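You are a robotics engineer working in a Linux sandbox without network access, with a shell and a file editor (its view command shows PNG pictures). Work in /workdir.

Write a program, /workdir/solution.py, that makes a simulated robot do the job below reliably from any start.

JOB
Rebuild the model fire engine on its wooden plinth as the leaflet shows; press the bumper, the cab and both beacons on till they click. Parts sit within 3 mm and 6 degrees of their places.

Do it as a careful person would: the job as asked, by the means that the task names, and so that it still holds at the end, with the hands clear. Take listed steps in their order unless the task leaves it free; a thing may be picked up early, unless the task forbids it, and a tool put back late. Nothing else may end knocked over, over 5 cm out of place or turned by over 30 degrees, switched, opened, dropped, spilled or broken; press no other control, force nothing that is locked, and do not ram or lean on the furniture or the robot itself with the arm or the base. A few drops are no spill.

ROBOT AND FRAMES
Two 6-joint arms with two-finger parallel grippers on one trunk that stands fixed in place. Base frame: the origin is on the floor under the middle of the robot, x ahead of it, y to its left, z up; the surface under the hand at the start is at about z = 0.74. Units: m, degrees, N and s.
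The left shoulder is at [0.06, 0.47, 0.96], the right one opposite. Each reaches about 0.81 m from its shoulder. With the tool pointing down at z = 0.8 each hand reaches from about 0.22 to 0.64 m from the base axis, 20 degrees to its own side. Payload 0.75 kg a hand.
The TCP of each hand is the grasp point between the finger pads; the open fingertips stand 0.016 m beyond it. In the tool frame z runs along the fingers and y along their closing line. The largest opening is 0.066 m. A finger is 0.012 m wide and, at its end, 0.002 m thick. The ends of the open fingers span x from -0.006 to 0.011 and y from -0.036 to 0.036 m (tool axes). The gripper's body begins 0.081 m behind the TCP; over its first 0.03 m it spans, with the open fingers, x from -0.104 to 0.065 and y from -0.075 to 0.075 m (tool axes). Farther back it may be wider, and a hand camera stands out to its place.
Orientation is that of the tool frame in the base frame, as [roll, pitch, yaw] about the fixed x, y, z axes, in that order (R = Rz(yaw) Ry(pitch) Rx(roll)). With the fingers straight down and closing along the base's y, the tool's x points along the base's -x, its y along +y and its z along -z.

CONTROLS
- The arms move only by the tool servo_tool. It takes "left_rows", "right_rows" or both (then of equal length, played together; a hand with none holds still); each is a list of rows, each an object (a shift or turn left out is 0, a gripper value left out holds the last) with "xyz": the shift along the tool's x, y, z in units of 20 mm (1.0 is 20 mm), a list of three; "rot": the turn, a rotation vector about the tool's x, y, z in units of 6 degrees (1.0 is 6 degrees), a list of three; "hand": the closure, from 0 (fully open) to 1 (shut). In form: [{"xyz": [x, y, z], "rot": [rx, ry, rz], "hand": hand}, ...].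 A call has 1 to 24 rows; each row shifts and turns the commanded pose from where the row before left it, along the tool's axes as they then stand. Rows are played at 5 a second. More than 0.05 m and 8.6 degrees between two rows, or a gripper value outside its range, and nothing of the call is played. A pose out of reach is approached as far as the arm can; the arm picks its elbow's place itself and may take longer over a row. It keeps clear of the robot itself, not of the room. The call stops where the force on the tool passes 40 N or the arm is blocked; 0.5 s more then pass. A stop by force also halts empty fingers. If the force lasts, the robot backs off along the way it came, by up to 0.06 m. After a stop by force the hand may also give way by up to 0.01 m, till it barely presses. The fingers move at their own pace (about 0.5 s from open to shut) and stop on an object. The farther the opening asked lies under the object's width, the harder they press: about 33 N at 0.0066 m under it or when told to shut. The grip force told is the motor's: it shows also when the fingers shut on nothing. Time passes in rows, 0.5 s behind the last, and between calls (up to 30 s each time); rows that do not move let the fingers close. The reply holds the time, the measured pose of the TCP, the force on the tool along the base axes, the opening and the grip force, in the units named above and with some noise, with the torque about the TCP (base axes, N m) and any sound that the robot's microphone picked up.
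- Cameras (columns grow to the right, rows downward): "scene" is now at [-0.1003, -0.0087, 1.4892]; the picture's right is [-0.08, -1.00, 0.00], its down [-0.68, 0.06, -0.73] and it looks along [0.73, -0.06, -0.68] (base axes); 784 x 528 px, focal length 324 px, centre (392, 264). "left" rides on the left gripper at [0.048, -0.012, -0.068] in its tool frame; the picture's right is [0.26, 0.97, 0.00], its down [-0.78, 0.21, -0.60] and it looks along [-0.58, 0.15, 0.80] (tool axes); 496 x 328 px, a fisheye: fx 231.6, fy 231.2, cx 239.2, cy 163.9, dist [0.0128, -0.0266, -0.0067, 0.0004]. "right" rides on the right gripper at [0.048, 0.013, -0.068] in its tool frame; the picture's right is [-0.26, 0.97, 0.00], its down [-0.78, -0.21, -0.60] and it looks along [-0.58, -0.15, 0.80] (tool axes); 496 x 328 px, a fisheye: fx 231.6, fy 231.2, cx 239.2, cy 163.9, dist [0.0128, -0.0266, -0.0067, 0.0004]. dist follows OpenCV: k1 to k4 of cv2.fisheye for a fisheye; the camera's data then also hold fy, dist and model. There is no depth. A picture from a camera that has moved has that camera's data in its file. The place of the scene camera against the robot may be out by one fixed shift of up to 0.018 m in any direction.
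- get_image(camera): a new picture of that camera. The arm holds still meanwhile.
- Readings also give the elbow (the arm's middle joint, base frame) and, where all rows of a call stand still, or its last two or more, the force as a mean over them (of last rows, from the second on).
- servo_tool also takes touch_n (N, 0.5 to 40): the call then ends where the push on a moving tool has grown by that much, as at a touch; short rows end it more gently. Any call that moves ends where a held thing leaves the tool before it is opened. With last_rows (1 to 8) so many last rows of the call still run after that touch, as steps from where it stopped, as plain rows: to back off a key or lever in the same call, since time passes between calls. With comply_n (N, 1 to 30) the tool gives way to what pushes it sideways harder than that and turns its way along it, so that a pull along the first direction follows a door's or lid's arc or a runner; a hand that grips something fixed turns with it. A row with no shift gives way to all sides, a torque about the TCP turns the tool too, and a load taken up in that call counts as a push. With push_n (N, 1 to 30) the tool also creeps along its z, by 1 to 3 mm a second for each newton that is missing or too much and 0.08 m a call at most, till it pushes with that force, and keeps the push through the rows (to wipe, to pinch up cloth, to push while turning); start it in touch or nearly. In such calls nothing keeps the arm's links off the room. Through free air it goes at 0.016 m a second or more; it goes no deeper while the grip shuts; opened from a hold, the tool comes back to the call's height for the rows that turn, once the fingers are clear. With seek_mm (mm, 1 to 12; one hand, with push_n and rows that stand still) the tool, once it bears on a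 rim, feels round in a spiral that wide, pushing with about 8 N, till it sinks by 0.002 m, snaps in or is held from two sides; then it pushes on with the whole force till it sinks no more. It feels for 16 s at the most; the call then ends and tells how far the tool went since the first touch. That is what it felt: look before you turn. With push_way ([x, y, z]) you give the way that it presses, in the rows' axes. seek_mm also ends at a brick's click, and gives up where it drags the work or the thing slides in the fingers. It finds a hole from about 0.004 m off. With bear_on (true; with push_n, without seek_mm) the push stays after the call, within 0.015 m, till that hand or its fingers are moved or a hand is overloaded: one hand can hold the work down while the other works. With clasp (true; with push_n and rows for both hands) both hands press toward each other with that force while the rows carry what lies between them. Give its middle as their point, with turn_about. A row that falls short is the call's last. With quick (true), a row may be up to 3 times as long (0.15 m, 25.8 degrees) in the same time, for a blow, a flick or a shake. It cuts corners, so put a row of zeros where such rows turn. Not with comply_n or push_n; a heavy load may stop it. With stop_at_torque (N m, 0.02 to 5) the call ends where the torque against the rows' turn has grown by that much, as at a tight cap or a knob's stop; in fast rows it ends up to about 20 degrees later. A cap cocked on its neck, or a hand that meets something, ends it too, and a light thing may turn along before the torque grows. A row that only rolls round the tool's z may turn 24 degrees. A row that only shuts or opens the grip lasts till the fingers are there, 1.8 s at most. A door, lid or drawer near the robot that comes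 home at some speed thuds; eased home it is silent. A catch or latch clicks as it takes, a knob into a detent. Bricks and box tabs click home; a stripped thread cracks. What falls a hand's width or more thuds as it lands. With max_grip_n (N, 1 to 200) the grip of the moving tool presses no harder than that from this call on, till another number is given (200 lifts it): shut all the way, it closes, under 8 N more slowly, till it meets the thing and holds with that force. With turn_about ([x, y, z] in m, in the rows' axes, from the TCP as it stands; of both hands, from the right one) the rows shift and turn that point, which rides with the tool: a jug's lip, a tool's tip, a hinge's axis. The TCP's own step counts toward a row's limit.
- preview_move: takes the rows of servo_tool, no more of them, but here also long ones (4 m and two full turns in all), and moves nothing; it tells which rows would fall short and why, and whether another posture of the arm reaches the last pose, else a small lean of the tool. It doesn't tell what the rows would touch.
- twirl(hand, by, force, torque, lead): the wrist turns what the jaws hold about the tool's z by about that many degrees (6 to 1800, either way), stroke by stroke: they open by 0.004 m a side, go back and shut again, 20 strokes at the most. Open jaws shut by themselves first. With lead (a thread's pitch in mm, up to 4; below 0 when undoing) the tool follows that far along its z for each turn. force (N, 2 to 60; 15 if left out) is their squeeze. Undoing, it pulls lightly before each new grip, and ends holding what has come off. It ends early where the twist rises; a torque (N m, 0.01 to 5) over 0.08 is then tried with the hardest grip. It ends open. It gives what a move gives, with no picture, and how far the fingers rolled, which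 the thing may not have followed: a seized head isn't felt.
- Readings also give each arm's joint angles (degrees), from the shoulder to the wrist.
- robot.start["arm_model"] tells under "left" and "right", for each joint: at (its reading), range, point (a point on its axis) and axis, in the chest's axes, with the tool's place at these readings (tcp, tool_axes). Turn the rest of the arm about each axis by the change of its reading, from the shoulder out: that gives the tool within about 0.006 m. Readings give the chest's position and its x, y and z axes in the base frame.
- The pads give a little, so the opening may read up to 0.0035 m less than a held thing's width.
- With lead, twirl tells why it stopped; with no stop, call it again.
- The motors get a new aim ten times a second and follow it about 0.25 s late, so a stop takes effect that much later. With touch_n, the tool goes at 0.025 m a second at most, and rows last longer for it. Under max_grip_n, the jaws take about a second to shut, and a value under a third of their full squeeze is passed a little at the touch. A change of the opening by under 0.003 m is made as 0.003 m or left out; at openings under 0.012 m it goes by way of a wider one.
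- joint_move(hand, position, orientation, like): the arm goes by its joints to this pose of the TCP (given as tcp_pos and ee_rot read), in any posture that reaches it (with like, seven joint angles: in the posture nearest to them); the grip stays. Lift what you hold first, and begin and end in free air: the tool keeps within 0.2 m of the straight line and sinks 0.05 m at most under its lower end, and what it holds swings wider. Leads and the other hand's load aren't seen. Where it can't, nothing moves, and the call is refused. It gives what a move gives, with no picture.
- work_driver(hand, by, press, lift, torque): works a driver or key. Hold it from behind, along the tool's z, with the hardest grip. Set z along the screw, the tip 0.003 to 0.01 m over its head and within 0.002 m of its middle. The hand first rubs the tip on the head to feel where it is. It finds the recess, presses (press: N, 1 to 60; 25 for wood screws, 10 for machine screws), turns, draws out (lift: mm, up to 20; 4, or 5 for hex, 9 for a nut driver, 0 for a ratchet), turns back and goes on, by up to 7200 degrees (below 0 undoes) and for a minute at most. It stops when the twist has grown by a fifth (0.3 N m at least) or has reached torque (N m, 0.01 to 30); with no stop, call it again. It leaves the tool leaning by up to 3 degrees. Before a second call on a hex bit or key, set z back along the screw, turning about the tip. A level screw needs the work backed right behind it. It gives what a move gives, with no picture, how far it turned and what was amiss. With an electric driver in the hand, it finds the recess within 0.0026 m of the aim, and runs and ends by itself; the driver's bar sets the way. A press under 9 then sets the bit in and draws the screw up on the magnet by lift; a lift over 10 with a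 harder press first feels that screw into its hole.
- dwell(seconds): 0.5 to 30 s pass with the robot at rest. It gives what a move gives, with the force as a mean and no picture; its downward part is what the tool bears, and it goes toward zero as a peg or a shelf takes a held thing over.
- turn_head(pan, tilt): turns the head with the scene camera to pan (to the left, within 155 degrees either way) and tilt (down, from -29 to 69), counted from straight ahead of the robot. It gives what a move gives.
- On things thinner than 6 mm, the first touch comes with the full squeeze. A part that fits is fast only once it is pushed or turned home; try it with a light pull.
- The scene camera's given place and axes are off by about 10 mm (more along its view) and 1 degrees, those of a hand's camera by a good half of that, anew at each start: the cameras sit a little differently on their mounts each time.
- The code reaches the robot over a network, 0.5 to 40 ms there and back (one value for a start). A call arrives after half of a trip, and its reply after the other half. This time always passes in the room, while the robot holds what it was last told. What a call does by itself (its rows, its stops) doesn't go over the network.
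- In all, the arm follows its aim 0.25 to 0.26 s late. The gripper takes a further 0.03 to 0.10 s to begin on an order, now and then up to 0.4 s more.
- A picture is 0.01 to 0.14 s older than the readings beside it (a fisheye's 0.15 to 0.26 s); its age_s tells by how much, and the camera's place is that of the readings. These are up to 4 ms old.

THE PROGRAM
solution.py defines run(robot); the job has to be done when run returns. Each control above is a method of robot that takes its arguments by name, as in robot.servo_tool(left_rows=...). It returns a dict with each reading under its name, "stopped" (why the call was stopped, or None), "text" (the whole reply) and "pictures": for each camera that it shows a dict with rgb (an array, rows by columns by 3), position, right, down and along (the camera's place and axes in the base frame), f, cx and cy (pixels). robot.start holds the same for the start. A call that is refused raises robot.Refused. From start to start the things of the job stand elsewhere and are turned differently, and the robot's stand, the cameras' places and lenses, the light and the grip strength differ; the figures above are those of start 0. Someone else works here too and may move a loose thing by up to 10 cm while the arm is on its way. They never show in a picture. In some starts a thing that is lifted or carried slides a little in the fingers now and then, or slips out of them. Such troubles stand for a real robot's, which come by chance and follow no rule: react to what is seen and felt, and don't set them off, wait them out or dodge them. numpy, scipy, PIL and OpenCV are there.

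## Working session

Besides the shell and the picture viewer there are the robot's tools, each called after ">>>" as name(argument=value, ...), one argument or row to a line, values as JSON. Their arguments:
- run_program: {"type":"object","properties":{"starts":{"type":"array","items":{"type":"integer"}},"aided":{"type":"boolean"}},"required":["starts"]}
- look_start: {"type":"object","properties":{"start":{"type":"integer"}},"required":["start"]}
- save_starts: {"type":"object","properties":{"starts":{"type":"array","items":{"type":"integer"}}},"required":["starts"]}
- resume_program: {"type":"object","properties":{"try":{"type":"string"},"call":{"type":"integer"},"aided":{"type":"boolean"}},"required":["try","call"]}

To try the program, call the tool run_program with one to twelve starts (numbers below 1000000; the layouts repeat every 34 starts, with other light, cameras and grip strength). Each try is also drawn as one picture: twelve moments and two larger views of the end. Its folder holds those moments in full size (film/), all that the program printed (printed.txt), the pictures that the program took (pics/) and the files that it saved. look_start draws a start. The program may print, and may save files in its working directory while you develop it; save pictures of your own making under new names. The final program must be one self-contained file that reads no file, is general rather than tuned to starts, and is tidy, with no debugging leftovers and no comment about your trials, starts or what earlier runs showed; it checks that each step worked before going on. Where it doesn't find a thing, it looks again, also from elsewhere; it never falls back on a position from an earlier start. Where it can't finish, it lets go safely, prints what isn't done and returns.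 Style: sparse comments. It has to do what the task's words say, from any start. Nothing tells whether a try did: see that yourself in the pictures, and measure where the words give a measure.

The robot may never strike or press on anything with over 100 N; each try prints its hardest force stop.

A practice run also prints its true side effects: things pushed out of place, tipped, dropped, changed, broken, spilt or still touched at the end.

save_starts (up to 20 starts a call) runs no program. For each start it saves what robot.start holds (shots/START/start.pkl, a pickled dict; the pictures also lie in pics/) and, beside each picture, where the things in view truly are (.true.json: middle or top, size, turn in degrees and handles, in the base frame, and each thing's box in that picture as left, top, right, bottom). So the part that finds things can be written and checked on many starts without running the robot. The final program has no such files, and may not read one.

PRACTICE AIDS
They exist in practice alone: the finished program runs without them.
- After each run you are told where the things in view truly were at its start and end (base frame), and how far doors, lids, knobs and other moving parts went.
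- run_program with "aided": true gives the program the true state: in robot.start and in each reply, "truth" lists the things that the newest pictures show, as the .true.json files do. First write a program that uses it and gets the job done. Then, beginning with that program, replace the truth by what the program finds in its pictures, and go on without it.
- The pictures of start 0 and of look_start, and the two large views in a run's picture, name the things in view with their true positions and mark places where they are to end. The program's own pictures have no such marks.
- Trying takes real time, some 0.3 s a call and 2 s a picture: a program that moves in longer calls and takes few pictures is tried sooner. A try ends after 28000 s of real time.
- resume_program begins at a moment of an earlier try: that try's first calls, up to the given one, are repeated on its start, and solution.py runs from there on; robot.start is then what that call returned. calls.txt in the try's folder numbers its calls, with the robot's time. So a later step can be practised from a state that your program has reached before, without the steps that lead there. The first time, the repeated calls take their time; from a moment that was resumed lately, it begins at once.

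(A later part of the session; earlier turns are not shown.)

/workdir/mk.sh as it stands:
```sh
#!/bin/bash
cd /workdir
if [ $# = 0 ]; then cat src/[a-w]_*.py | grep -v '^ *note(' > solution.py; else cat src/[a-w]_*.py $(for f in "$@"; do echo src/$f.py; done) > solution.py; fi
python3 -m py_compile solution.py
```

```bash
cd /workdir && cat src/h_arm.py
```

```text
# Moving an arm

OPEN = 66.0
LOWEST, HIGHEST = np.array([[-100, -95, 29, -160, 18, -165], [100, 68, 170, 160, 120, 165]]) * DEG
BIG = np.array([False, True, True, False, False, False])
STIFFNESS = 7 / DEG  # of the big joints, in N m


class Trouble(Exception):
    """Something didn't go as planned."""


class Defeat(Exception):
    """The job can't be finished."""


def sag(q):
    return (np.array([0, 1.3 * gravity_load(q)[1], 0.65, 0, 0, 0])) * DEG


def stiction(q):
    return np.array([0.17, 0.2 + 0.65 * abs(gravity_load(q)[1]), 0.3, 0.2, 0.2, 0.2]) * DEG


class Arm:
    """One arm. Its poses are the gripper's true ones in the world frame."""

    def __init__(self, robot, side, world_from_base, scene):
        self.robot, self.side, self.scene = robot, side, scene
        self.outward = 1 if side == "left" else -1
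        self.shoulder = np.array([60, 470 * self.outward, 960.0])
        self.home = inverse(self.shoulder, pose((290, 480 * self.outward, 990), ry(np.pi)))[0]
        self.sounds = ""
        self.read(robot.start)
        self.mount = inv(self.reading) @ Picture(robot.start["pictures"][side]).told
        self.cal = Calibration(self.shoulder, self.mount, world_from_base)
        self.trim, self.told = np.zeros(6), None
        self.load, self.finger_margin, self.parked, self.mats = None, None, False, []

    def read(self, reply):
        turned = Rotation.from_euler("xyz", reply[self.side + "_ee_rot"], degrees=True).as_matrix()
        self.reading = pose(1000 * np.array(reply[self.side + "_tcp_pos"]), turned)
        self.q = inverse(self.shoulder, self.reading)[0]
        self.width = 1000 * reply[self.side + "_gripper_width"]
        self.reply = reply
        self.sounds += reply.get("heard") or ""

    @property
    def tool(self):
        return self.tool_at(self.q)

    def tool_at(self, q):
        return self.cal.camera(q) @ inv(self.mount)

    @property
    def clicked(self):
        return self.sounds.endswith("snap")

    @property
    def hand(self):
        """The gripper as things that are in the other arm's way."""
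        return [Thing(BODY, self.tool)] + [Thing(FINGER, T) for T in finger_poses(self.tool, self.width)]

    def levers(self, q, point):
        """How a point of the tool moves with each joint."""
        return np.array([apply(self.tool_at(q + d), point) - apply(self.tool_at(q), point) for d in np.eye(6) * 1e-4]).T * 1e4

    def joints(self, tool):
        return self.cal.joints(tool @ self.mount)

    def strain(self, tools, upright=1.0):
        """How awkward these tool poses are; infinite where out of reach."""
        q, span = self.cal.true_joints(tools @ self.mount)
        q = q - self.cal.x[:6]
        lean = np.arccos(np.clip(-tools[..., 2, 2], -1, 1))
        cost = (upright * (lean / (30 * DEG)) ** 2 + (np.maximum(span - 540, 0) / 35) ** 2 + 0.3 * (q[..., 5] / np.pi) ** 2
                + (np.maximum(np.maximum(LOWEST - q, q - HIGHEST) / (15 * DEG) + 1, 0) ** 2).sum(-1))
        return np.where(((q > LOWEST) & (q < HIGHEST)).all(-1), cost, np.inf)

    def jump(self, q):
        """Goes by the joints to these readings; this also makes the commanded pose known."""
        self.told = forward(self.shoulder, q - sag(q))
        angles = Rotation.from_matrix(self.told[:3, :3]).as_euler("xyz", degrees=True)
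        try:
            self.read(self.robot.joint_move(hand=self.side, position=(self.told[:3, 3] / 1000).tolist(), orientation=angles.tolist()))
        except self.robot.Refused:
            self.told = forward(self.shoulder, self.q - sag(self.q))

    def play(self, commands, **options):
        """Commands these joint angles in turn. False if the robot stopped short."""
        rows = []
        for q in commands:
            goal = forward(self.shoulder, np.clip(q, LOWEST - 7 * DEG, HIGHEST + 4 * DEG))
            whole = offset(goal, self.told)
            count = int(max(np.linalg.norm(whole[:3]) / 48, np.linalg.norm(whole[3:]) / (8.3 * DEG))) + 1
            for _ in range(count):
                step = whole.reshape(2, 3) @ self.told[:3, :3] / count
                rows.append({"xyz": (step[0] / 20).tolist(), "rot": (step[1] / (6 * DEG)).tolist()})
                self.told = nudge(self.told, whole / count)
        return all(self.send(rows[i:i + 24], **options) for i in range(0, len(rows), 24))

    def send(self, rows, **options):
        self.read(self.robot.servo_tool(**{self.side + "_rows": rows}, **options))
        if self.reply["stopped"]:
            self.told = self.reading
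            if self.load:
                self.read(self.robot.servo_tool(**{self.side + "_rows": [{"hand": 1}]}) | {"stopped": self.reply["stopped"]})
        if self.load and self.width < 1.2:
            raise Trouble("the %s slipped out" % self.load.thing.kind.name)
        return not self.reply["stopped"]

    def grip(self, opening, **options):
        return self.send([{"hand": 1 - opening / OPEN}, {}], **options)

    def glide(self, corners, pace=35.0, rest=1):
        """Runs through these poses on straight legs, easing into each."""
        commands, start, q0 = [], self.tool, self.q
        for corner in corners:
            q1 = self.joints(corner)
            count = int(1.3 * max(np.linalg.norm((corner - start)[:3, 3]) / pace, np.abs(q1 - q0).max() / (8 * DEG))) + 1
            for u in np.arange(1, count + 1) / count:
                q = self.joints(self.between(start, corner, 0.5 * u + 0.25 * (1 - np.cos(np.pi * u))))
                commands.append(q - sag(q) + self.trim + np.clip((q1 - q0) / DEG, -1, 1) * stiction(q))
            start, q0 = corner, q1
        going = self.play(commands + commands[-1:] * rest)
        lag = self.q - sag(self.q) - inverse(self.shoulder, self.told)[0]
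        if going and (np.abs(lag) > stiction(self.q) + 1.2 * DEG).any() and self.room(self.tool) > 8:
            self.trim[:] = 0
            self.jump(self.q)
        return going

    def between(self, a, b, u):
        q = self.joints(a) * (1 - u) + self.joints(b) * u
        return pose(a[:3, 3] * (1 - u) + b[:3, 3] * u, self.tool_at(q)[:3, :3])

    def room(self, tool):
        skip = [self.load.thing] if self.load else []
        gap = self.scene.hand_gap(tool, self.width, skip, 20)
        return min(gap, self.scene.gap(self.load.thing.shape, tool @ self.load.place, skip, 20)) if self.load else gap

    def clear(self, a, b, margin):
        count = int(max(np.linalg.norm((b - a)[:3, 3]) / 15, np.abs(self.joints(b) - self.joints(a)).max() / (7 * DEG))) + 2
        return all(self.room(self.between(a, b, u)) > margin for u in np.linspace(0, 1, count))

    def route(self, start, goal):
        """Up, across at the lowest height that is free, and down."""
        least = 90 if np.linalg.norm((goal - start)[:2, 3]) > 60 and not self.load else 0
        for margin, height in itertools.product((16, 7), max(start[2, 3], goal[2, 3], least) + np.arange(0, 180, 20)):
            a, b = raised(start, height - start[2, 3]), raised(goal, height - goal[2, 3])
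            if self.clear(a, b, margin) and all(self.clear(low, high, min(self.room(low) - 2, 4)) for low, high in ((start, a), (goal, b))):
                return [a, b, goal]
        return None

    def travel(self, goal):
        start = self.tool
        corners = self.route(start, goal)
        if corners is None:
            hub = pose((-60, 250 * self.outward, 200), ry(np.pi))
            legs = self.route(start, hub), self.route(hub, goal)
            if None in legs:
                raise Trouble("no free way for the %s hand" % self.side)
            corners = legs[0] + legs[1]
        corners = [c for c, last in zip(corners, [start] + corners) if np.abs(c - last).max() > 1e-3] or [goal]
        self.parked = False
        if not self.glide(corners):
            raise Trouble("the %s arm was stopped on its way" % self.side)

    def step(self, goal, point=PAD, learn=True):
        """One small move toward the goal against the joints' friction. The big joints make up for the wrist."""
        q = self.joints(goal)
        moves = np.abs(q - self.q) > np.array([0, 0, 0, 0.3, 0.3, 0.25]) * DEG
        q = np.where(moves, q, self.q)
        J = self.levers(q, point)[:, :3]
        q[:3] += np.linalg.solve(J, apply(goal, point) - apply(self.tool_at(q), point))
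        moves[:3] = np.abs(q - self.q)[:3] * np.linalg.norm(J, axis=0) > 0.25
        going = self.play([q - sag(q) + self.trim + moves * np.sign(q - self.q) * stiction(q)])
        if learn:
            self.trim = np.clip(self.trim + moves * np.clip(0.6 * (q - self.q), -0.3 * DEG, 0.3 * DEG), -DEG, DEG)
        return going

    def relax(self):
        return self.play([self.q - sag(self.q) + self.trim])

    def miss(self, goal, point=PAD):
        return apply(self.tool, point) - apply(goal, point)

    def settle(self, goal, point=PAD, within=0.6, tries=10):
        for _ in range(tries):
            miss = self.miss(goal, point)
            if np.hypot(*miss[:2]) < within and abs(miss[2]) < 1.5 * within and np.linalg.norm(offset(self.tool, goal)[3:]) < 0.7 * DEG:
                return True
            self.step(goal, point)
        return False

    def lower(self, goal, point, within):
        """Leans down a little till the point is at the goal's height."""
        for dz in (0, -1, -2, -3):
            if self.miss(goal, point)[2] > within:
                self.step(raised(goal, dz), point, learn=False)

    def press(self, point, spot):
        """Bears straight down on the spot, harder and harder and with a little rocking, till it clicks or the point slips off."""
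        start, hold = self.q, np.zeros(6)
        rocking = np.array([(0, 0, 0, a, b, 0) for a, b in ((1, 0), (0, 1), (-1, 0), (0, -1), (0, 0))]) * 0.6 * DEG
        for force, sway in ((6, 0), (10, 0), (14, 0), (18, 0), (18, 1), (22, 0), (26, 0), (26, 1), (30, 0)):
            miss = apply(self.tool, point) - spot
            if self.clicked or miss[2] < -3 or np.hypot(*miss[:2]) > 3.2:
                break
            torques = -np.r_[1.2 * miss[:2], force] @ self.levers(self.q, point) / 1000
            lead = torques / STIFFNESS + np.sign(torques) * stiction(self.q)
            if not self.play(np.where(BIG, self.q + lead, start + hold) - sag(self.q) + (rocking if sway else np.zeros((2, 6)))):
                break
            hold += np.clip(start - self.q, -DEG, DEG)
            note("   press", force, sway, (self.q - start) / DEG, apply(self.tool, point) - spot, self.reply[self.side + "_force"], self.sounds)
        self.relax()

    def vantage(self, target, distance, wish):
        """The cost and pose of the best free view of the target. wish(headings, tilts) rates the ways to look."""
        ways = np.array(list(itertools.product(np.arange(0, 360, 10) * DEG, np.arange(0, 56, 7) * DEG, (1, 1.2, 1.45))))
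        tools = np.array([pose(target, rz(heading) @ ry(np.pi - tilt)) @ pose((0, 0, -distance * farther), ry(36 * DEG))
                          for heading, tilt, farther in ways]) @ pose(-self.mount[:3, 3])
        costs = wish(ways[:, 0], ways[:, 1]) + 6 * (ways[:, 2] - 1) + self.strain(tools, 0.1)

        def check(i):
            free = self.room(tools[i]) > 14 and not self.scene.blocks(apply(tools[i], self.mount[:3, 3]), target)
            return 0 if free else np.inf, tools[i]

        return (cheapest(costs, check, 400) or (None, np.inf, None))[1:]

    def look(self):
        self.read(self.robot.dwell(seconds=0.5))
        pic = Picture(self.robot.get_image(camera=self.side)["pictures"][self.side])
        sight = sight_grid(pic, self.cal.camera(self.q), self.cal.doubt(self.q))
        if sight:
            self.cal.learn(self.q, *sight)
        pic.T, pic.sure, pic.sightings, pic.opening = self.cal.camera(self.q), bool(sight), self.cal.sightings, self.width
        if self.finger_margin:
            self.mask_fingers(pic)
        return pic

    def appraise(self, *pictures):
        """Works out what in these pictures isn't the bare table, by the mat's colour in this camera."""
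        for pic in pictures:
            mat = grown(pic.green, -3) & pic.free
            if mat.sum() > 3000:
                self.mats.append(np.median(tints(pic)[mat], 0))
        for pic in pictures:
            pic.mat = np.median(self.mats, 0)
            pic.evidence = paint_evidence(pic)
        return pictures[-1]

    def mask_fingers(self, pic):
        for T in finger_poses(pic.T @ inv(self.mount), pic.opening):
            pic.free = (pic.free & ~grown(pic.covered(FINGER.solids[:1], T), self.finger_margin)
                        & ~grown(pic.covered(FINGER.solids[1:], T), 2 * self.finger_margin))

    def fit_fingers(self, pictures):
        """Finds how the camera sits against the fingers."""
        guess = inv(nudge(self.cal.mount, self.cal.x[12:18]))
        views = []
        for pic in pictures:
            tips = pic.seen_from(np.eye(4))
            for place in finger_poses(np.eye(4), pic.opening):
                cut = [(BLACK, block(BLACK, 25, (-10, 25), (-22, 30))[1])]
                views.append((tips.seen_from(np.eye(4), pic.frame & tips.covered(cut, guess @ place)), place, []))
        tool, _, share = fit_shape(FINGERTIP, guess, views, spread(2.5, 2.5), (14, 10, 7, 5, 3, 2, 2))
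        self.mount, self.finger_margin = inv(tool), 3
        return share
```

```bash
cd /workdir && ./mk.sh x_log && time python3 fake2.py 18 2>&1 | tail -25
```

```text
No click was heard from the bumper.
No click was heard from the cab.
No click was heard from the beacon.
No click was heard from the beacon.
built 16 calls 1702 pictures 299 troubles []
real	2m26.777s
user	2m15.772s
sys	0m4.636s
```

>>> run_program(
  starts=[118,123,124,125,126,128],
  aided=true,
)

```text
start 118: the program ran to its end; ended at 543 s after 381 calls; force stops 0; side effects: none; picture: runs/023_start118/film.png
truly, at the start (base frame, m): fire engine chassis middle [0.501, -0.061, 0.784], turned -91.0 degrees; headlight panel middle [0.594, 0.178, 0.757], turned 66.0 degrees; brass bell middle [0.494, 0.293, 0.756], turned -30.0 degrees; siren middle [0.592, -0.043, 0.758], turned 172.0 degrees; cab interior middle [0.427, 0.24, 0.765], turned -98.0 degrees; engine cover middle [0.288, 0.082, 0.761], turned -45.0 degrees; tool locker middle [0.557, -0.398, 0.755], turned -146.0 degrees; yellow ladder middle [0.584, -0.31, 0.752], turned -13.0 degrees; boom cradle middle [0.369, -0.483, 0.767], turned -171.0 degrees; boom turret middle [0.307, -0.241, 0.764], turned -37.0 degrees; main boom middle [0.392, -0.115, 0.758], turned 91.0 degrees; basket boom middle [0.321, -0.073, 0.754], turned -90.0 degrees; rescue basket middle [0.43, -0.374, 0.76], turned 110.0 degrees; front bumper middle [0.633, 0.274, 0.753], turned 114.0 degrees; fire engine cab middle [0.318, 0.264, 0.778], turned 40.0 degrees; amber beacon middle [0.569, 0.376, 0.755], turned -107.0 degrees
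truly, at the end (base frame, m): fire engine chassis middle [0.501, -0.061, 0.784], turned -91.0 degrees; headlight panel middle [0.504, 0.096, 0.8], turned -91.0 degrees; brass bell middle [0.494, 0.293, 0.756], turned -30.0 degrees; siren middle [0.592, -0.043, 0.758], turned 172.0 degrees; cab interior middle [0.427, 0.24, 0.765], turned -98.0 degrees; engine cover middle [0.289, 0.082, 0.761], turned -45.0 degrees; tool locker middle [0.557, -0.398, 0.755], turned -146.0 degrees; yellow ladder middle [0.584, -0.31, 0.752], turned -13.0 degrees; boom cradle middle [0.369, -0.483, 0.767], turned -171.0 degrees; boom turret middle [0.307, -0.241, 0.764], turned -37.0 degrees; main boom middle [0.392, -0.115, 0.758], turned 91.0 degrees; basket boom middle [0.321, -0.073, 0.754], turned -90.0 degrees; rescue basket middle [0.43, -0.374, 0.76], turned 110.0 degrees; front bumper middle [0.504, 0.103, 0.788], turned -91.0 degrees; fire engine cab middle [0.318, 0.264, 0.778], turned 40.0 degrees; amber beacon middle [0.569, 0.376, 0.755], turned -107.0 degrees
Stopped: the siren won't go on. Not done: siren, bell, interior, cab, left beacon, right beacon, engine cover, cradle, ladder, locker, turret, main boom, basket boom, basket.
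built 2 calls 381 pictures 59 troubles [' siren no hand gets at the siren', ' siren no hand gets at the siren', ' siren no hand gets at the siren', ' siren no hand gets at the siren', ' siren no hand gets at the siren', ' siren no hand gets at the siren', ' siren no hand gets at the siren', ' siren no hand gets at the siren', ' siren no hand gets at the siren', ' siren no hand gets at the siren', ' siren no hand gets at the siren', ' siren no hand gets at the siren']

start 123: the program ran to its end; ended at 1581 s after 1294 calls; force stops 0; side effects: none; picture: runs/023_start123/film.png
truly, at the start (base frame, m): fire engine chassis middle [0.461, -0.097, 0.784], turned -90.0 degrees; headlight panel middle [0.48, 0.291, 0.757], turned -3.0 degrees; cab interior middle [0.276, 0.205, 0.765], turned 179.0 degrees; engine cover middle [0.255, 0.149, 0.761], turned 33.0 degrees; tool locker middle [0.579, -0.424, 0.753], turned 171.0 degrees; yellow ladder middle [0.475, -0.38, 0.755], turned 117.0 degrees; boom cradle middle [0.404, -0.511, 0.767], turned -54.0 degrees; boom turret middle [0.374, -0.336, 0.764], turned 81.0 degrees; main boom middle [0.332, -0.094, 0.758], turned 66.0 degrees; basket boom middle [0.285, -0.411, 0.754], turned 102.0 degrees; rescue basket middle [0.279, -0.252, 0.76], turned -57.0 degrees; front bumper middle [0.452, 0.146, 0.756], turned -91.0 degrees; fire engine cab middle [0.307, 0.287, 0.778], turned -15.0 degrees; amber beacon middle [0.526, 0.302, 0.755], turned -142.0 degrees; amber beacon middle [0.438, 0.355, 0.747], turned 142.0 degrees; green work board middle [0.389, -0.097, 0.744], turned -90.0 degrees
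truly, at the end (base frame, m): fire engine chassis middle [0.461, -0.097, 0.784], turned -90.0 degrees; headlight panel middle [0.461, 0.061, 0.8], turned -90.0 degrees; brass bell middle [0.491, 0.066, 0.799], turned -72.0 degrees; siren middle [0.431, 0.066, 0.8], turned -91.0 degrees; cab interior middle [0.461, 0.024, 0.801], turned -90.0 degrees; engine cover middle [0.462, -0.04, 0.809], turned 89.0 degrees; tool locker middle [0.434, -0.137, 0.819], turned -90.0 degrees; yellow ladder middle [0.489, -0.137, 0.819], turned -90.0 degrees; boom cradle middle [0.462, -0.071, 0.831], turned -90.0 degrees; boom turret middle [0.461, -0.227, 0.828], turned 90.0 degrees; main boom middle [0.462, -0.143, 0.848], turned -90.0 degrees; basket boom middle [0.461, -0.16, 0.858], turned -90.0 degrees; rescue basket middle [0.461, -0.26, 0.868], turned -90.0 degrees; front bumper middle [0.461, 0.067, 0.788], turned -90.0 degrees; fire engine cab middle [0.461, 0.015, 0.814], turned -90.0 degrees; amber beacon middle [0.477, 0.025, 0.845], turned 176.0 degrees
built 16 calls 1294 pictures 171 troubles []

start 124: the program ran to its end; ended at 1372 s after 759 calls; force stops 0; side effects: none; picture: runs/023_start124/film.png
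truly, at the start (base frame, m): fire engine chassis middle [0.495, -0.054, 0.784], turned -89.0 degrees; headlight panel middle [0.501, 0.283, 0.757], turned 137.0 degrees; brass bell middle [0.627, 0.247, 0.748], turned -48.0 degrees; siren middle [0.485, 0.171, 0.758], turned -73.0 degrees; cab interior middle [0.334, 0.357, 0.765], turned -51.0 degrees; engine cover middle [0.305, 0.208, 0.761], turned -106.0 degrees; tool locker middle [0.662, -0.337, 0.747], turned 59.0 degrees; yellow ladder middle [0.486, -0.371, 0.755], turned -58.0 degrees; boom cradle middle [0.387, -0.351, 0.767], turned -70.0 degrees; boom turret middle [0.357, -0.294, 0.764], turned -52.0 degrees; main boom middle [0.369, -0.046, 0.758], turned 88.0 degrees; basket boom middle [0.315, -0.07, 0.754], turned -88.0 degrees; rescue basket middle [0.367, -0.413, 0.76], turned 27.0 degrees; front bumper middle [0.506, 0.209, 0.756], turned -93.0 degrees; fire engine cab middle [0.583, 0.344, 0.778], turned 66.0 degrees; amber beacon middle [0.366, 0.194, 0.755], turned -38.0 degrees
truly, at the end (base frame, m): fire engine chassis middle [0.495, -0.054, 0.784], turned -89.0 degrees; headlight panel middle [0.494, 0.104, 0.8], turned -89.0 degrees; brass bell middle [0.506, 0.131, 0.772], turned -128.0 degrees; siren middle [0.464, 0.109, 0.8], turned -88.0 degrees; cab interior middle [0.334, 0.357, 0.765], turned -51.0 degrees; engine cover middle [0.305, 0.207, 0.761], turned -106.0 degrees; tool locker middle [0.662, -0.337, 0.747], turned 59.0 degrees; yellow ladder middle [0.486, -0.371, 0.755], turned -58.0 degrees; boom cradle middle [0.387, -0.351, 0.767], turned -70.0 degrees; boom turret middle [0.357, -0.294, 0.764], turned -52.0 degrees; main boom middle [0.369, -0.046, 0.758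], turned 88.0 degrees; basket boom middle [0.315, -0.07, 0.754], turned -88.0 degrees; rescue basket middle [0.367, -0.413, 0.76], turned 27.0 degrees; front bumper middle [0.494, 0.11, 0.788], turned -89.0 degrees; fire engine cab middle [0.583, 0.344, 0.778], turned 66.0 degrees; amber beacon middle [0.366, 0.194, 0.755], turned -38.0 degrees
Stopped: the bell is nowhere to be seen. Not done: bell, interior, cab, left beacon, right beacon, engine cover, cradle, ladder, locker, turret, main boom, basket boom, basket.
built 3 calls 759 pictures 140 troubles [" bell the bell doesn't sit"]

start 125: the program ran to its end; ended at 1354 s after 666 calls; force stops 0; side effects: none; picture: runs/023_start125/film.png
truly, at the start (base frame, m): fire engine chassis middle [0.501, -0.094, 0.784], turned -91.0 degrees; headlight panel middle [0.566, 0.277, 0.757], turned 87.0 degrees; brass bell middle [0.591, 0.026, 0.756], turned 138.0 degrees; siren middle [0.589, 0.199, 0.758], turned -91.0 degrees; cab interior middle [0.373, 0.355, 0.763], turned -177.0 degrees; engine cover middle [0.407, 0.096, 0.761], turned 131.0 degrees; tool locker middle [0.566, -0.394, 0.755], turned 133.0 degrees; yellow ladder middle [0.546, -0.485, 0.755], turned -8.0 degrees; boom cradle middle [0.449, -0.487, 0.767], turned 73.0 degrees; boom turret middle [0.335, -0.409, 0.764], turned -91.0 degrees; main boom middle [0.389, -0.136, 0.758], turned 76.0 degrees; basket boom middle [0.321, -0.107, 0.754], turned -90.0 degrees; rescue basket middle [0.316, -0.474, 0.76], turned 52.0 degrees; front bumper middle [0.691, 0.203, 0.748], turned -153.0 degrees; fire engine cab middle [0.437, 0.234, 0.778], turned -153.0 degrees; amber beacon middle [0.334, 0.193, 0.755], turned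 -82.0 degrees
truly, at the end (base frame, m): fire engine chassis middle [0.501, -0.094, 0.784], turned -91.0 degrees; headlight panel middle [0.503, 0.063, 0.8], turned -91.0 degrees; brass bell middle [0.591, 0.026, 0.756], turned 138.0 degrees; siren middle [0.473, 0.069, 0.8], turned -90.0 degrees; cab interior middle [0.373, 0.355, 0.763], turned -177.0 degrees; engine cover middle [0.407, 0.096, 0.761], turned 131.0 degrees; tool locker middle [0.566, -0.394, 0.755], turned 133.0 degrees; yellow ladder middle [0.546, -0.485, 0.755], turned -8.0 degrees; boom cradle middle [0.449, -0.487, 0.767], turned 73.0 degrees; boom turret middle [0.335, -0.409, 0.764], turned -91.0 degrees; main boom middle [0.389, -0.136, 0.758], turned 76.0 degrees; basket boom middle [0.321, -0.107, 0.754], turned -90.0 degrees; rescue basket middle [0.316, -0.474, 0.76], turned 52.0 degrees; front bumper middle [0.503, 0.07, 0.788], turned -90.0 degrees; fire engine cab middle [0.437, 0.234, 0.778], turned -153.0 degrees
Stopped: the siren is nowhere to be seen. Not done: siren, bell, interior, cab, left beacon, right beacon, engine cover, cradle, ladder, locker, turret, main boom, basket boom, basket.
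built 2 calls 666 pictures 136 troubles [" siren the siren doesn't sit", " siren the siren isn't where it was"]

start 126: the program ran to its end; ended at 1612 s after 1426 calls; force stops 0; side effects: none; picture: runs/023_start126/film.png
truly, at the start (base frame, m): fire engine chassis middle [0.511, -0.047, 0.784], turned -90.0 degrees; headlight panel middle [0.639, 0.235, 0.749], turned 94.0 degrees; siren middle [0.49, 0.255, 0.758], turned 125.0 degrees; cab interior middle [0.406, 0.173, 0.765], turned 174.0 degrees; engine cover middle [0.333, 0.082, 0.761], turned -100.0 degrees; tool locker middle [0.604, -0.311, 0.755], turned 140.0 degrees; yellow ladder middle [0.517, -0.397, 0.755], turned -90.0 degrees; boom cradle middle [0.37, -0.464, 0.767], turned 154.0 degrees; boom turret middle [0.306, -0.294, 0.764], turned 166.0 degrees; main boom middle [0.401, -0.052, 0.758], turned -88.0 degrees; basket boom middle [0.331, -0.062, 0.754], turned -89.0 degrees; rescue basket middle [0.377, -0.208, 0.76], turned -119.0 degrees; front bumper middle [0.64, 0.285, 0.753], turned -84.0 degrees; fire engine cab middle [0.552, 0.366, 0.778], turned -128.0 degrees; amber beacon middle [0.353, 0.184, 0.755], turned -179.0 degrees; amber beacon middle [0.419, -0.202, 0.755], turned -150.0 degrees
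truly, at the end (base frame, m): fire engine chassis middle [0.512, -0.047, 0.784], turned -90.0 degrees; headlight panel middle [0.512, 0.111, 0.8], turned -89.0 degrees; siren middle [0.482, 0.116, 0.8], turned -90.0 degrees; cab interior middle [0.512, 0.075, 0.801], turned -90.0 degrees; engine cover middle [0.512, 0.01, 0.809], turned -91.0 degrees; tool locker middle [0.483, -0.087, 0.819], turned -90.0 degrees; boom cradle middle [0.512, -0.021, 0.831], turned 90.0 degrees; boom turret middle [0.511, -0.177, 0.828], turned 90.0 degrees; main boom middle [0.512, -0.092, 0.848], turned -90.0 degrees; basket boom middle [0.512, -0.109, 0.858], turned -90.0 degrees; rescue basket middle [0.511, -0.209, 0.868], turned -90.0 degrees; front bumper middle [0.512, 0.117, 0.788], turned -90.0 degrees; fire engine cab middle [0.512, 0.066, 0.814], turned -90.0 degrees; amber beacon middle [0.496, 0.075, 0.845], turned -118.0 degrees
built 16 calls 1426 pictures 162 troubles []

start 128: the program ran to its end; ended at 1479 s after 1231 calls; force stops 0; side effects: none; picture: runs/023_start128/film.png
truly, at the start (base frame, m): fire engine chassis middle [0.493, -0.048, 0.784], turned -89.0 degrees; headlight panel middle [0.538, 0.278, 0.757], turned 120.0 degrees; siren middle [0.484, 0.303, 0.758], turned 111.0 degrees; cab interior middle [0.37, 0.315, 0.765], turned 142.0 degrees; engine cover middle [0.308, 0.258, 0.761], turned 55.0 degrees; tool locker middle [0.547, -0.415, 0.755], turned -21.0 degrees; yellow ladder middle [0.585, -0.321, 0.752], turned 9.0 degrees; boom cradle middle [0.362, -0.228, 0.767], turned -59.0 degrees; boom turret middle [0.294, -0.262, 0.764], turned -178.0 degrees; main boom middle [0.383, -0.054, 0.758],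 turned -87.0 degrees; basket boom middle [0.31, -0.051, 0.754], turned 95.0 degrees; rescue basket middle [0.356, -0.384, 0.76], turned -120.0 degrees; front bumper middle [0.503, 0.215, 0.756], turned -93.0 degrees; fire engine cab middle [0.568, 0.367, 0.778], turned 82.0 degrees; amber beacon middle [0.412, 0.236, 0.755], turned 43.0 degrees; amber beacon middle [0.316, 0.362, 0.755], turned -52.0 degrees
truly, at the end (base frame, m): fire engine chassis middle [0.492, -0.047, 0.784], turned -90.0 degrees; headlight panel middle [0.491, 0.11, 0.8], turned -89.0 degrees; siren middle [0.461, 0.115, 0.8], turned -90.0 degrees; cab interior middle [0.491, 0.074, 0.801], turned -90.0 degrees; engine cover middle [0.492, 0.01, 0.809], turned 90.0 degrees; tool locker middle [0.465, -0.087, 0.819], turned 90.0 degrees; boom cradle middle [0.492, -0.021, 0.831], turned 91.0 degrees; boom turret middle [0.493, -0.178, 0.828], turned -180.0 degrees; main boom middle [0.493, -0.093, 0.848], turned -89.0 degrees; basket boom middle [0.493, -0.11, 0.858], turned -89.0 degrees; rescue basket middle [0.495, -0.209, 0.868], turned -90.0 degrees; front bumper middle [0.491, 0.117, 0.788], turned -89.0 degrees; fire engine cab middle [0.491, 0.065, 0.814], turned -90.0 degrees; amber beacon middle [0.475, 0.075, 0.845], turned 81.0 degrees; amber beacon middle [0.507, 0.075, 0.845], turned 20.0 degrees
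built 16 calls 1231 pictures 153 troubles [" bell the bell isn't where it was"]
```

```bash
cd /workdir && cat src/i_plan.py
```

```text
# Choosing hands, grasps and places to regrip

DETOUR = 5.0


class Plan:
    """One transfer: the part is taken at 'spin' of its pose and set down at 'goal', its seat or a spot on the mat."""

    def __init__(self, cost, arm, grasp, width, opening, spin=np.eye(4), goal=None, final=False):
        self.cost, self.arm, self.grasp, self.width, self.opening = cost, arm, grasp, width, opening
        self.spin, self.goal, self.final = spin, goal, final


def backed(tool, by):
    """The tool drawn up and off what lies between its fingers."""
    return pose(tool[:3, 3] + by * unit(UP - tool[2, 1] * tool[:3, 1]), tool[:3, :3])


def hold_strains(arm, tools):
    steep = (tools[..., 2, 2] < -0.5) & (np.abs(tools[..., 2, 1]) < 0.5)
    strains = np.full(steep.shape, np.inf)
    if steep.any():
        tools = tools[steep]
        glance = np.arccos(0.58 * tools[:, 2, 0] - 0.81 * tools[:, 2, 2]) / DEG
        strains[steep] = ((arm.strain(tools) + arm.strain(tools + pose(UP * 35) - np.eye(4))) / 2
                          + (np.maximum(glance - 50, 0) / 20) ** 2)
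    return strains


def crowding(scene, thing, T, grasp, opening, least):
    """A cost for how near the hand comes to other things on its way down to this grasp."""
    tool, gap = T @ grasp, np.inf
    for dz in (0, 10, 24, 50):
        hand = backed(tool, dz)
        gap = min(gap, scene.hand_gap(hand, opening, [thing], 5) - min(dz / 10, 2))
        if gap < least or dz < 20 and min(gap_between(BODY, hand, thing.shape, T, 8) - 4, *(
                gap_between(FINGER, F, thing.shape, T, 8) for F in finger_poses(hand, opening))) < min(least, 0.8):
            return np.inf
    return 0.3 * max(3 - gap, 0) ** 2


def best_opening(scene, thing, T, grasp, width, margin=None):
    """The cost of the room that the hand has at this grasp, and how wide to open. Setting down needs only a margin."""
    found = (np.inf, OPEN)
    if scene.gap(BODY, T @ grasp, [thing], 5) < 4 + min(margin or 0, 0):
        return found
    for penalty, opening, least in [(0, width + 5, margin)] if margin else [
            (0, max(width + 16, 32), 1.2), (0.7, width + 8, 1.0), (2, width + 5, 0.4)]:
        if penalty < found[0] and opening < OPEN + 8:
            opening = min(opening, OPEN)
            found = min(found, (penalty + crowding(scene, thing, T, grasp, opening, least), opening))
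    return found


def cheapest(costs, check, effort):
    """The index with the least cost once check(index) has added its (cost, opening), that cost and that opening."""
    costs, openings = costs.copy(), {}
    while len(openings) < effort and costs.min() < np.inf:
        index = np.unravel_index(costs.argmin(), costs.shape)
        if index in openings:
            return index, costs[index], openings[index]
        extra, openings[index] = check(*index)
        costs[index] += extra
    return None


def free_spots(scene, thing, count):
    """Places on the mat with room around them, well apart."""
    spots = np.array([(x, y, 5) for x in range(-120, 121, 20) for y in range(-380, 381, 20)], float)
    room = (BOARD + 25 - np.abs(spots[:, :2])).min(1)
    for other in scene.things[1:]:
        if other is not thing:
            room = np.minimum(room, other.shape.distance(apply(inv(other.T), spots), 80))
    chosen = []
    for k in range(count):
        chosen.append(spots[(room - k % 2 * 0.4 * np.abs(spots[:, 1] - scene.midline)).argmax()])
        room = np.where(np.linalg.norm(spots - chosen[-1], axis=1) < 200 / count ** 0.5, -1e3, room)
    return chosen


def waypoints(scene, thing, count):
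    """Poses in which a part may be set down on the mat to be taken anew."""
    kind, shape, poses = thing.kind, thing.shape, []
    for spot, R in itertools.product(free_spots(scene, thing, count), kind.rests):
        if R[2, 2] > 0.9 or thing.T[2, 2] < 0.7 and R[2, 2] > -0.7:
            for yaw in np.arange(0, 360 / (len(kind.spins) if R[2, 2] > 0.9 else 1), 20) * DEG:
                T = pose([*spot[:2], np.abs(R[2]) @ shape.size / 2], rz(yaw) @ R) @ pose(-shape.middle)
                if (np.abs(apply(T, shape.corners)[:, :2]) < BOARD).all():
                    poses.append(T)
    return poses


def reachable_seat(arms, scene, thing, seat):
    """The seat, tipped toward the robot if no hand can hold the part there upright."""
    kind = thing.kind
    for tip in (0, 4, 8, 12):
        T = nudge(seat, np.array([0, 0, 0.2 * tip, 0, -tip * DEG, 0]))
        costs = np.array([hold_strains(arm, (T @ kind.spins)[:, None] @ kind.grasps) for arm in arms])
        if cheapest(costs, lambda a, s, g: best_opening(scene, thing, T @ kind.spins[s], kind.grasps[g], kind.widths[g], 0.2), 300):
            return T
    return None


def unwanted(arms, grasps, T, shunned):
    """A cost for grasps that are like those that have failed on this part."""
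    costs = np.zeros((len(arms), len(grasps)))
    for arm, tool in shunned:
        costs[arms.index(arm)] += 3.0 * (np.abs(T @ grasps - tool)[:, :3, :3].max((1, 2)) < 0.3)
    return costs


def plan_fetch(arms, scene, thing, shunned=()):
    """A slanted hold on a part that no hand can take squarely, or None."""
    grasps, widths, costs = thing.kind.slanted(thing.T[2, :3])
    costs = costs + unwanted(arms, grasps, thing.T, shunned) + [hold_strains(arm, thing.T @ grasps) for arm in arms]
    found = cheapest(costs, lambda a, g: best_opening(scene, thing, thing.T, grasps[g], widths[g]), 12000)
    if found:
        (a, g), cost, opening = found
        return Plan(cost, arms[a], grasps[g], widths[g], opening)


def plan_tipping(arm, scene):
    """Where to lean a part that is held wrong side up, so that it falls on a gripped face when let go; or None."""
    load, shape, poses, costs = arm.load, arm.load.thing.shape, [], []
    level = resting(shape, load.origin)[:3, :3]
    face = np.eye(3)[np.abs(load.place[1, :3]).argmax()]
    brink = np.arctan2(load.width, np.abs(level[2]) @ shape.size) / DEG
    for spot, side, lean, yaw in itertools.product(free_spots(scene, load.thing, 12), [-1] if face[2] else [-1, 1],
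                                                   (40, 46, 52, 56, 60), np.arange(0, 360, 20) * DEG):
        R = rz(yaw) @ turn(np.cross(UP, level @ face * side) * lean * DEG) @ level
        T = pose([*spot[:2], 0], R) @ pose(-shape.middle)
        corners = apply(T, shape.corners)
        if lean > brink + 4 and (np.abs(corners[:, :2]) < BOARD - 10).all():
            poses.append(raised(T, -corners[:, 2].min()))
            costs.append(max(brink + 16 - lean, 0) / 2)

    def check(i):
        free = (scene.hand_gap(poses[i] @ inv(load.place), load.width + 5, [load.thing]) > -2
                and scene.gap(shape, raised(poses[i], 1), [load.thing, scene.board], 8) > 7)
        return 0 if free else np.inf, OPEN

    found = poses and cheapest(arm.strain(np.array(poses) @ inv(load.place), 0.3) + costs, check, 1500)
    return Plan(found[1], arm, inv(load.place), load.width, OPEN, goal=poses[found[0][0]]) if found else None


def touches(spot):
    """Tool poses from all round whose closed fingertips touch this spot, and the point of the tool that does."""
    ways = [rz(toward) @ ry(np.pi - lean) @ rz(spin) for toward in np.arange(-80, 81, 20) * DEG
            for lean in np.arange(0, 50, 6) * DEG for spin in np.arange(0, 360, 15) * DEG]
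    tips = np.array([(3.9 - np.clip(50 * R[2, 0], -5, 5), -np.clip(50 * R[2, 1], -1.5, 1.5), 16) for R in ways])
    return np.array([pose(spot, R) @ pose(-tip) for R, tip in zip(ways, tips)]), tips


def touch_strains(arm, tools):
    return arm.strain(tools, 2) + arm.strain(tools + pose(UP * 25) - np.eye(4), 2)


def plan_transfer(arms, scene, thing, seat, shunned=(), holder=None, direct=True, spots=6):
    """The first transfer of the easiest way to bring a part to its seat, or None.

    Every hold starts with its strain as its cost, and is checked for room only when the best way uses it.
    """
    kind, stops = thing.kind, [thing.T, seat] + waypoints(scene, thing, spots)
    grasps, widths, ranks, openings = kind.grasps, kind.widths, kind.ranks, {}
    if thing.T[2, 2] < 0.7:
        grasps, widths, ranks = np.r_[grasps, grasps @ pose((0, 0, -3.5))], np.r_[widths, widths], np.r_[ranks, ranks + 2]
    if holder:
        grasps, widths, ranks = np.r_[grasps, [inv(holder.load.place)]], np.r_[widths, holder.load.width], np.r_[ranks, 0]
    costs = np.array([[hold_strains(arm, (T @ kind.spins)[:, None] @ grasps) for arm in arms] for T in stops])
    costs[1] += 0.5 * costs[1] + 0.5 * ranks
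    costs[0] += 0.3 * ranks + np.stack([unwanted(arms, grasps, thing.T @ spin, shunned) for spin in kind.spins], 1)
    costs[2:] *= 0.6
    if holder:
        hold = (0, arms.index(holder), 0, len(grasps) - 1)
        costs[0], costs[hold], openings[hold] = np.inf, 0, OPEN
    lying = np.array([40 if T[2, 2] < 0.7 else 80 if holder else np.inf for T in stops[2:]])
    best = costs.min(2)
    while len(openings) < 900:
        first, second = ((best[end] + best[1:]).reshape(len(stops) - 1, -1) for end in (0, 1))
        total = first.min(1) + np.r_[0 if direct else np.inf, np.minimum(second[1:].min(1), lying) + DETOUR]
        k = int(total.argmin())
        if total[k] == np.inf:
            break
        (a, g), (b, h) = (divmod(int(leg[k].argmin()), len(grasps)) for leg in (first, second))
        holds = [(0, a, g), (k + 1, a, g)] + [(1, b, h), (k + 1, b, h)] * bool(k and second[k].min() < np.inf)
        holds = [(stop, i, int(costs[stop, i, :, j].argmin()), j) for stop, i, j in holds]
        unchecked = sorted(hold for hold in holds if hold not in openings)
        if not unchecked:
            return Plan(total[k], arms[a], grasps[g], widths[g], openings[holds[0]],
                        kind.spins[holds[0][2]], stops[k + 1] @ kind.spins[holds[1][2]], k == 0)
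        stop, _, spin, g = hold = unchecked[0]
        T = stops[stop] @ kind.spins[spin]
        if stop > 1 and scene.gap(thing.shape, T, [thing, scene.board], 8) < 7:
            costs[stop] = np.inf
        else:
            margins = (-3, -0.5) if holder and g == len(grasps) - 1 else (None, 0.2)
            extra, openings[hold] = best_opening(scene, thing, T, grasps[g], widths[g], margins[stop == 1])
            costs[hold] += extra
        best[stop] = costs[stop].min(1)
    return plan_transfer(arms, scene, thing, seat, shunned, holder, direct, 24) if spots < 24 and best[0].min() < np.inf else None
```

```bash
cd /workdir && ls runs/023_start118 runs/023_start118/film | head -40; grep -nE "find |found|PLAN|TROUBLE|RESULT|SITS|PRESS|STEADY|GONE|STRAY|tipping|>>" runs/023_start118/notes.txt | cut -c1-200 | head -50
```

```text
runs/023_start118:
calls.txt
ckpt.pkl
film
film.png
log.pkl
notes.txt
pics
printed.txt
solution.py

runs/023_start118/film:
00_0s.png
01_25s.png
02_45s.png
03_74s.png
04_100s.png
05_150s.png
06_208s.png
07_249s.png
08_317s.png
09_393s.png
10_460s.png
11_543s.png
7:[78] find 20 missing [] []
8:[78]    found chassis [72. -0. 36.] 1.47 0.76 
9:[78]    find took 2 s
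10:[78] find 20 missing [] [('cab', ([-118.,  323.,   30.]), (1.41), (0.1)), ('turret', ([-120., -184.,   17.]), (1.68), (0.31)), ('bumper', ([200., 338.,   5.]), (1.16), (0.33)), ('siren', ([164.,  1
11:[101] find 26 missing [] [('cab', ([-118.,  323.,   30.]), (1.45), (0.22)), ('turret', ([-120., -184.,   17.]), (1.65), (0.31)), ('cover', ([-144.,  139.,   13.]), (1.51), (0.17)), ('siren', ([164.
12:[120] find 30 missing [] [('siren', ([164.,  19.,  10.]), (1.13), (0.31))]
13:[126] find 31 missing [] []
14:[126]    found ladder [ 161. -250.    7.] 1.25 0.35 TRUTH [-1.5  2.5 -2.8] yaw -176 tilt 7/0
15:[126]    found siren [165.  18.  10.] 1.08 0.21 TRUTH [-1.8  1.1  0.7] yaw 5 tilt 0/0
16:[126]    find took 49 s
18:[126] PLAN bumper left cost 7.7 width 22.6 opening 38.6 [199.68 337.69   5.44] -> [-59.81 200.07   0.05] False [ 0.24  0.16 -0.96]
30:[174] PLAN bumper left cost 1.6 width 22.6 opening 38.6 [-60.   199.22   8.67] -> [ 72.38 164.32  31.02] True [ 0.04 -0.12 -0.99]
62:[253]    SITS bumper 46 -0.08 -0.00 1.12 0.12 0.04 0.12 lead 1.26 there 0.92
63:[253]    RESULT bumper 46 True TRUTH [-0.2  0.   1.4] yaw 0 tilt 0/0
65:[253]    PRESS bumper [ 0.16 -0.13 -0.98] [-0.75  0.63 -0.21] 0.6
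68:[270]    >> servo_tool None ['heard: snap']
71:[273] PLAN headlight panel left cost 6.8 width 8.4 opening 32.0 [161.73 240.2    9.88] -> [-39.75 100.     0.05] False [ 0.24 -0.1  -0.97]
83:[310] PLAN headlight panel left cost 0.9 width 39.4 opening 55.4 [-40.33  99.74   9.88] -> [ 72.52 157.66  42.13] True [ 0.26 -0.   -0.97]
105:[362]    SITS panel 58 -0.15 0.04 0.66 -0.09 -0.13 0.03 lead 0.22 there 0.53
106:[366]    SITS panel 59 -0.11 -0.09 0.39 0.14 0.02 -0.07 lead 1.36 there 0.59
107:[366]    RESULT panel 59 True TRUTH [-0.1 -1.6  0.3] yaw -0 tilt 0/0
109:[366] TROUBLE siren no hand gets at the siren
111:[367] TROUBLE siren no hand gets at the siren
113:[368] TROUBLE siren no hand gets at the siren
115:[369] TROUBLE siren no hand gets at the siren
117:[370] TROUBLE siren no hand gets at the siren
119:[371] TROUBLE siren no hand gets at the siren
121:[372] TROUBLE siren no hand gets at the siren
123:[373] TROUBLE siren no hand gets at the siren
125:[375] TROUBLE siren no hand gets at the siren
127:[376] TROUBLE siren no hand gets at the siren
129:[377] TROUBLE siren no hand gets at the siren
131:[378] TROUBLE siren no hand gets at the siren
```

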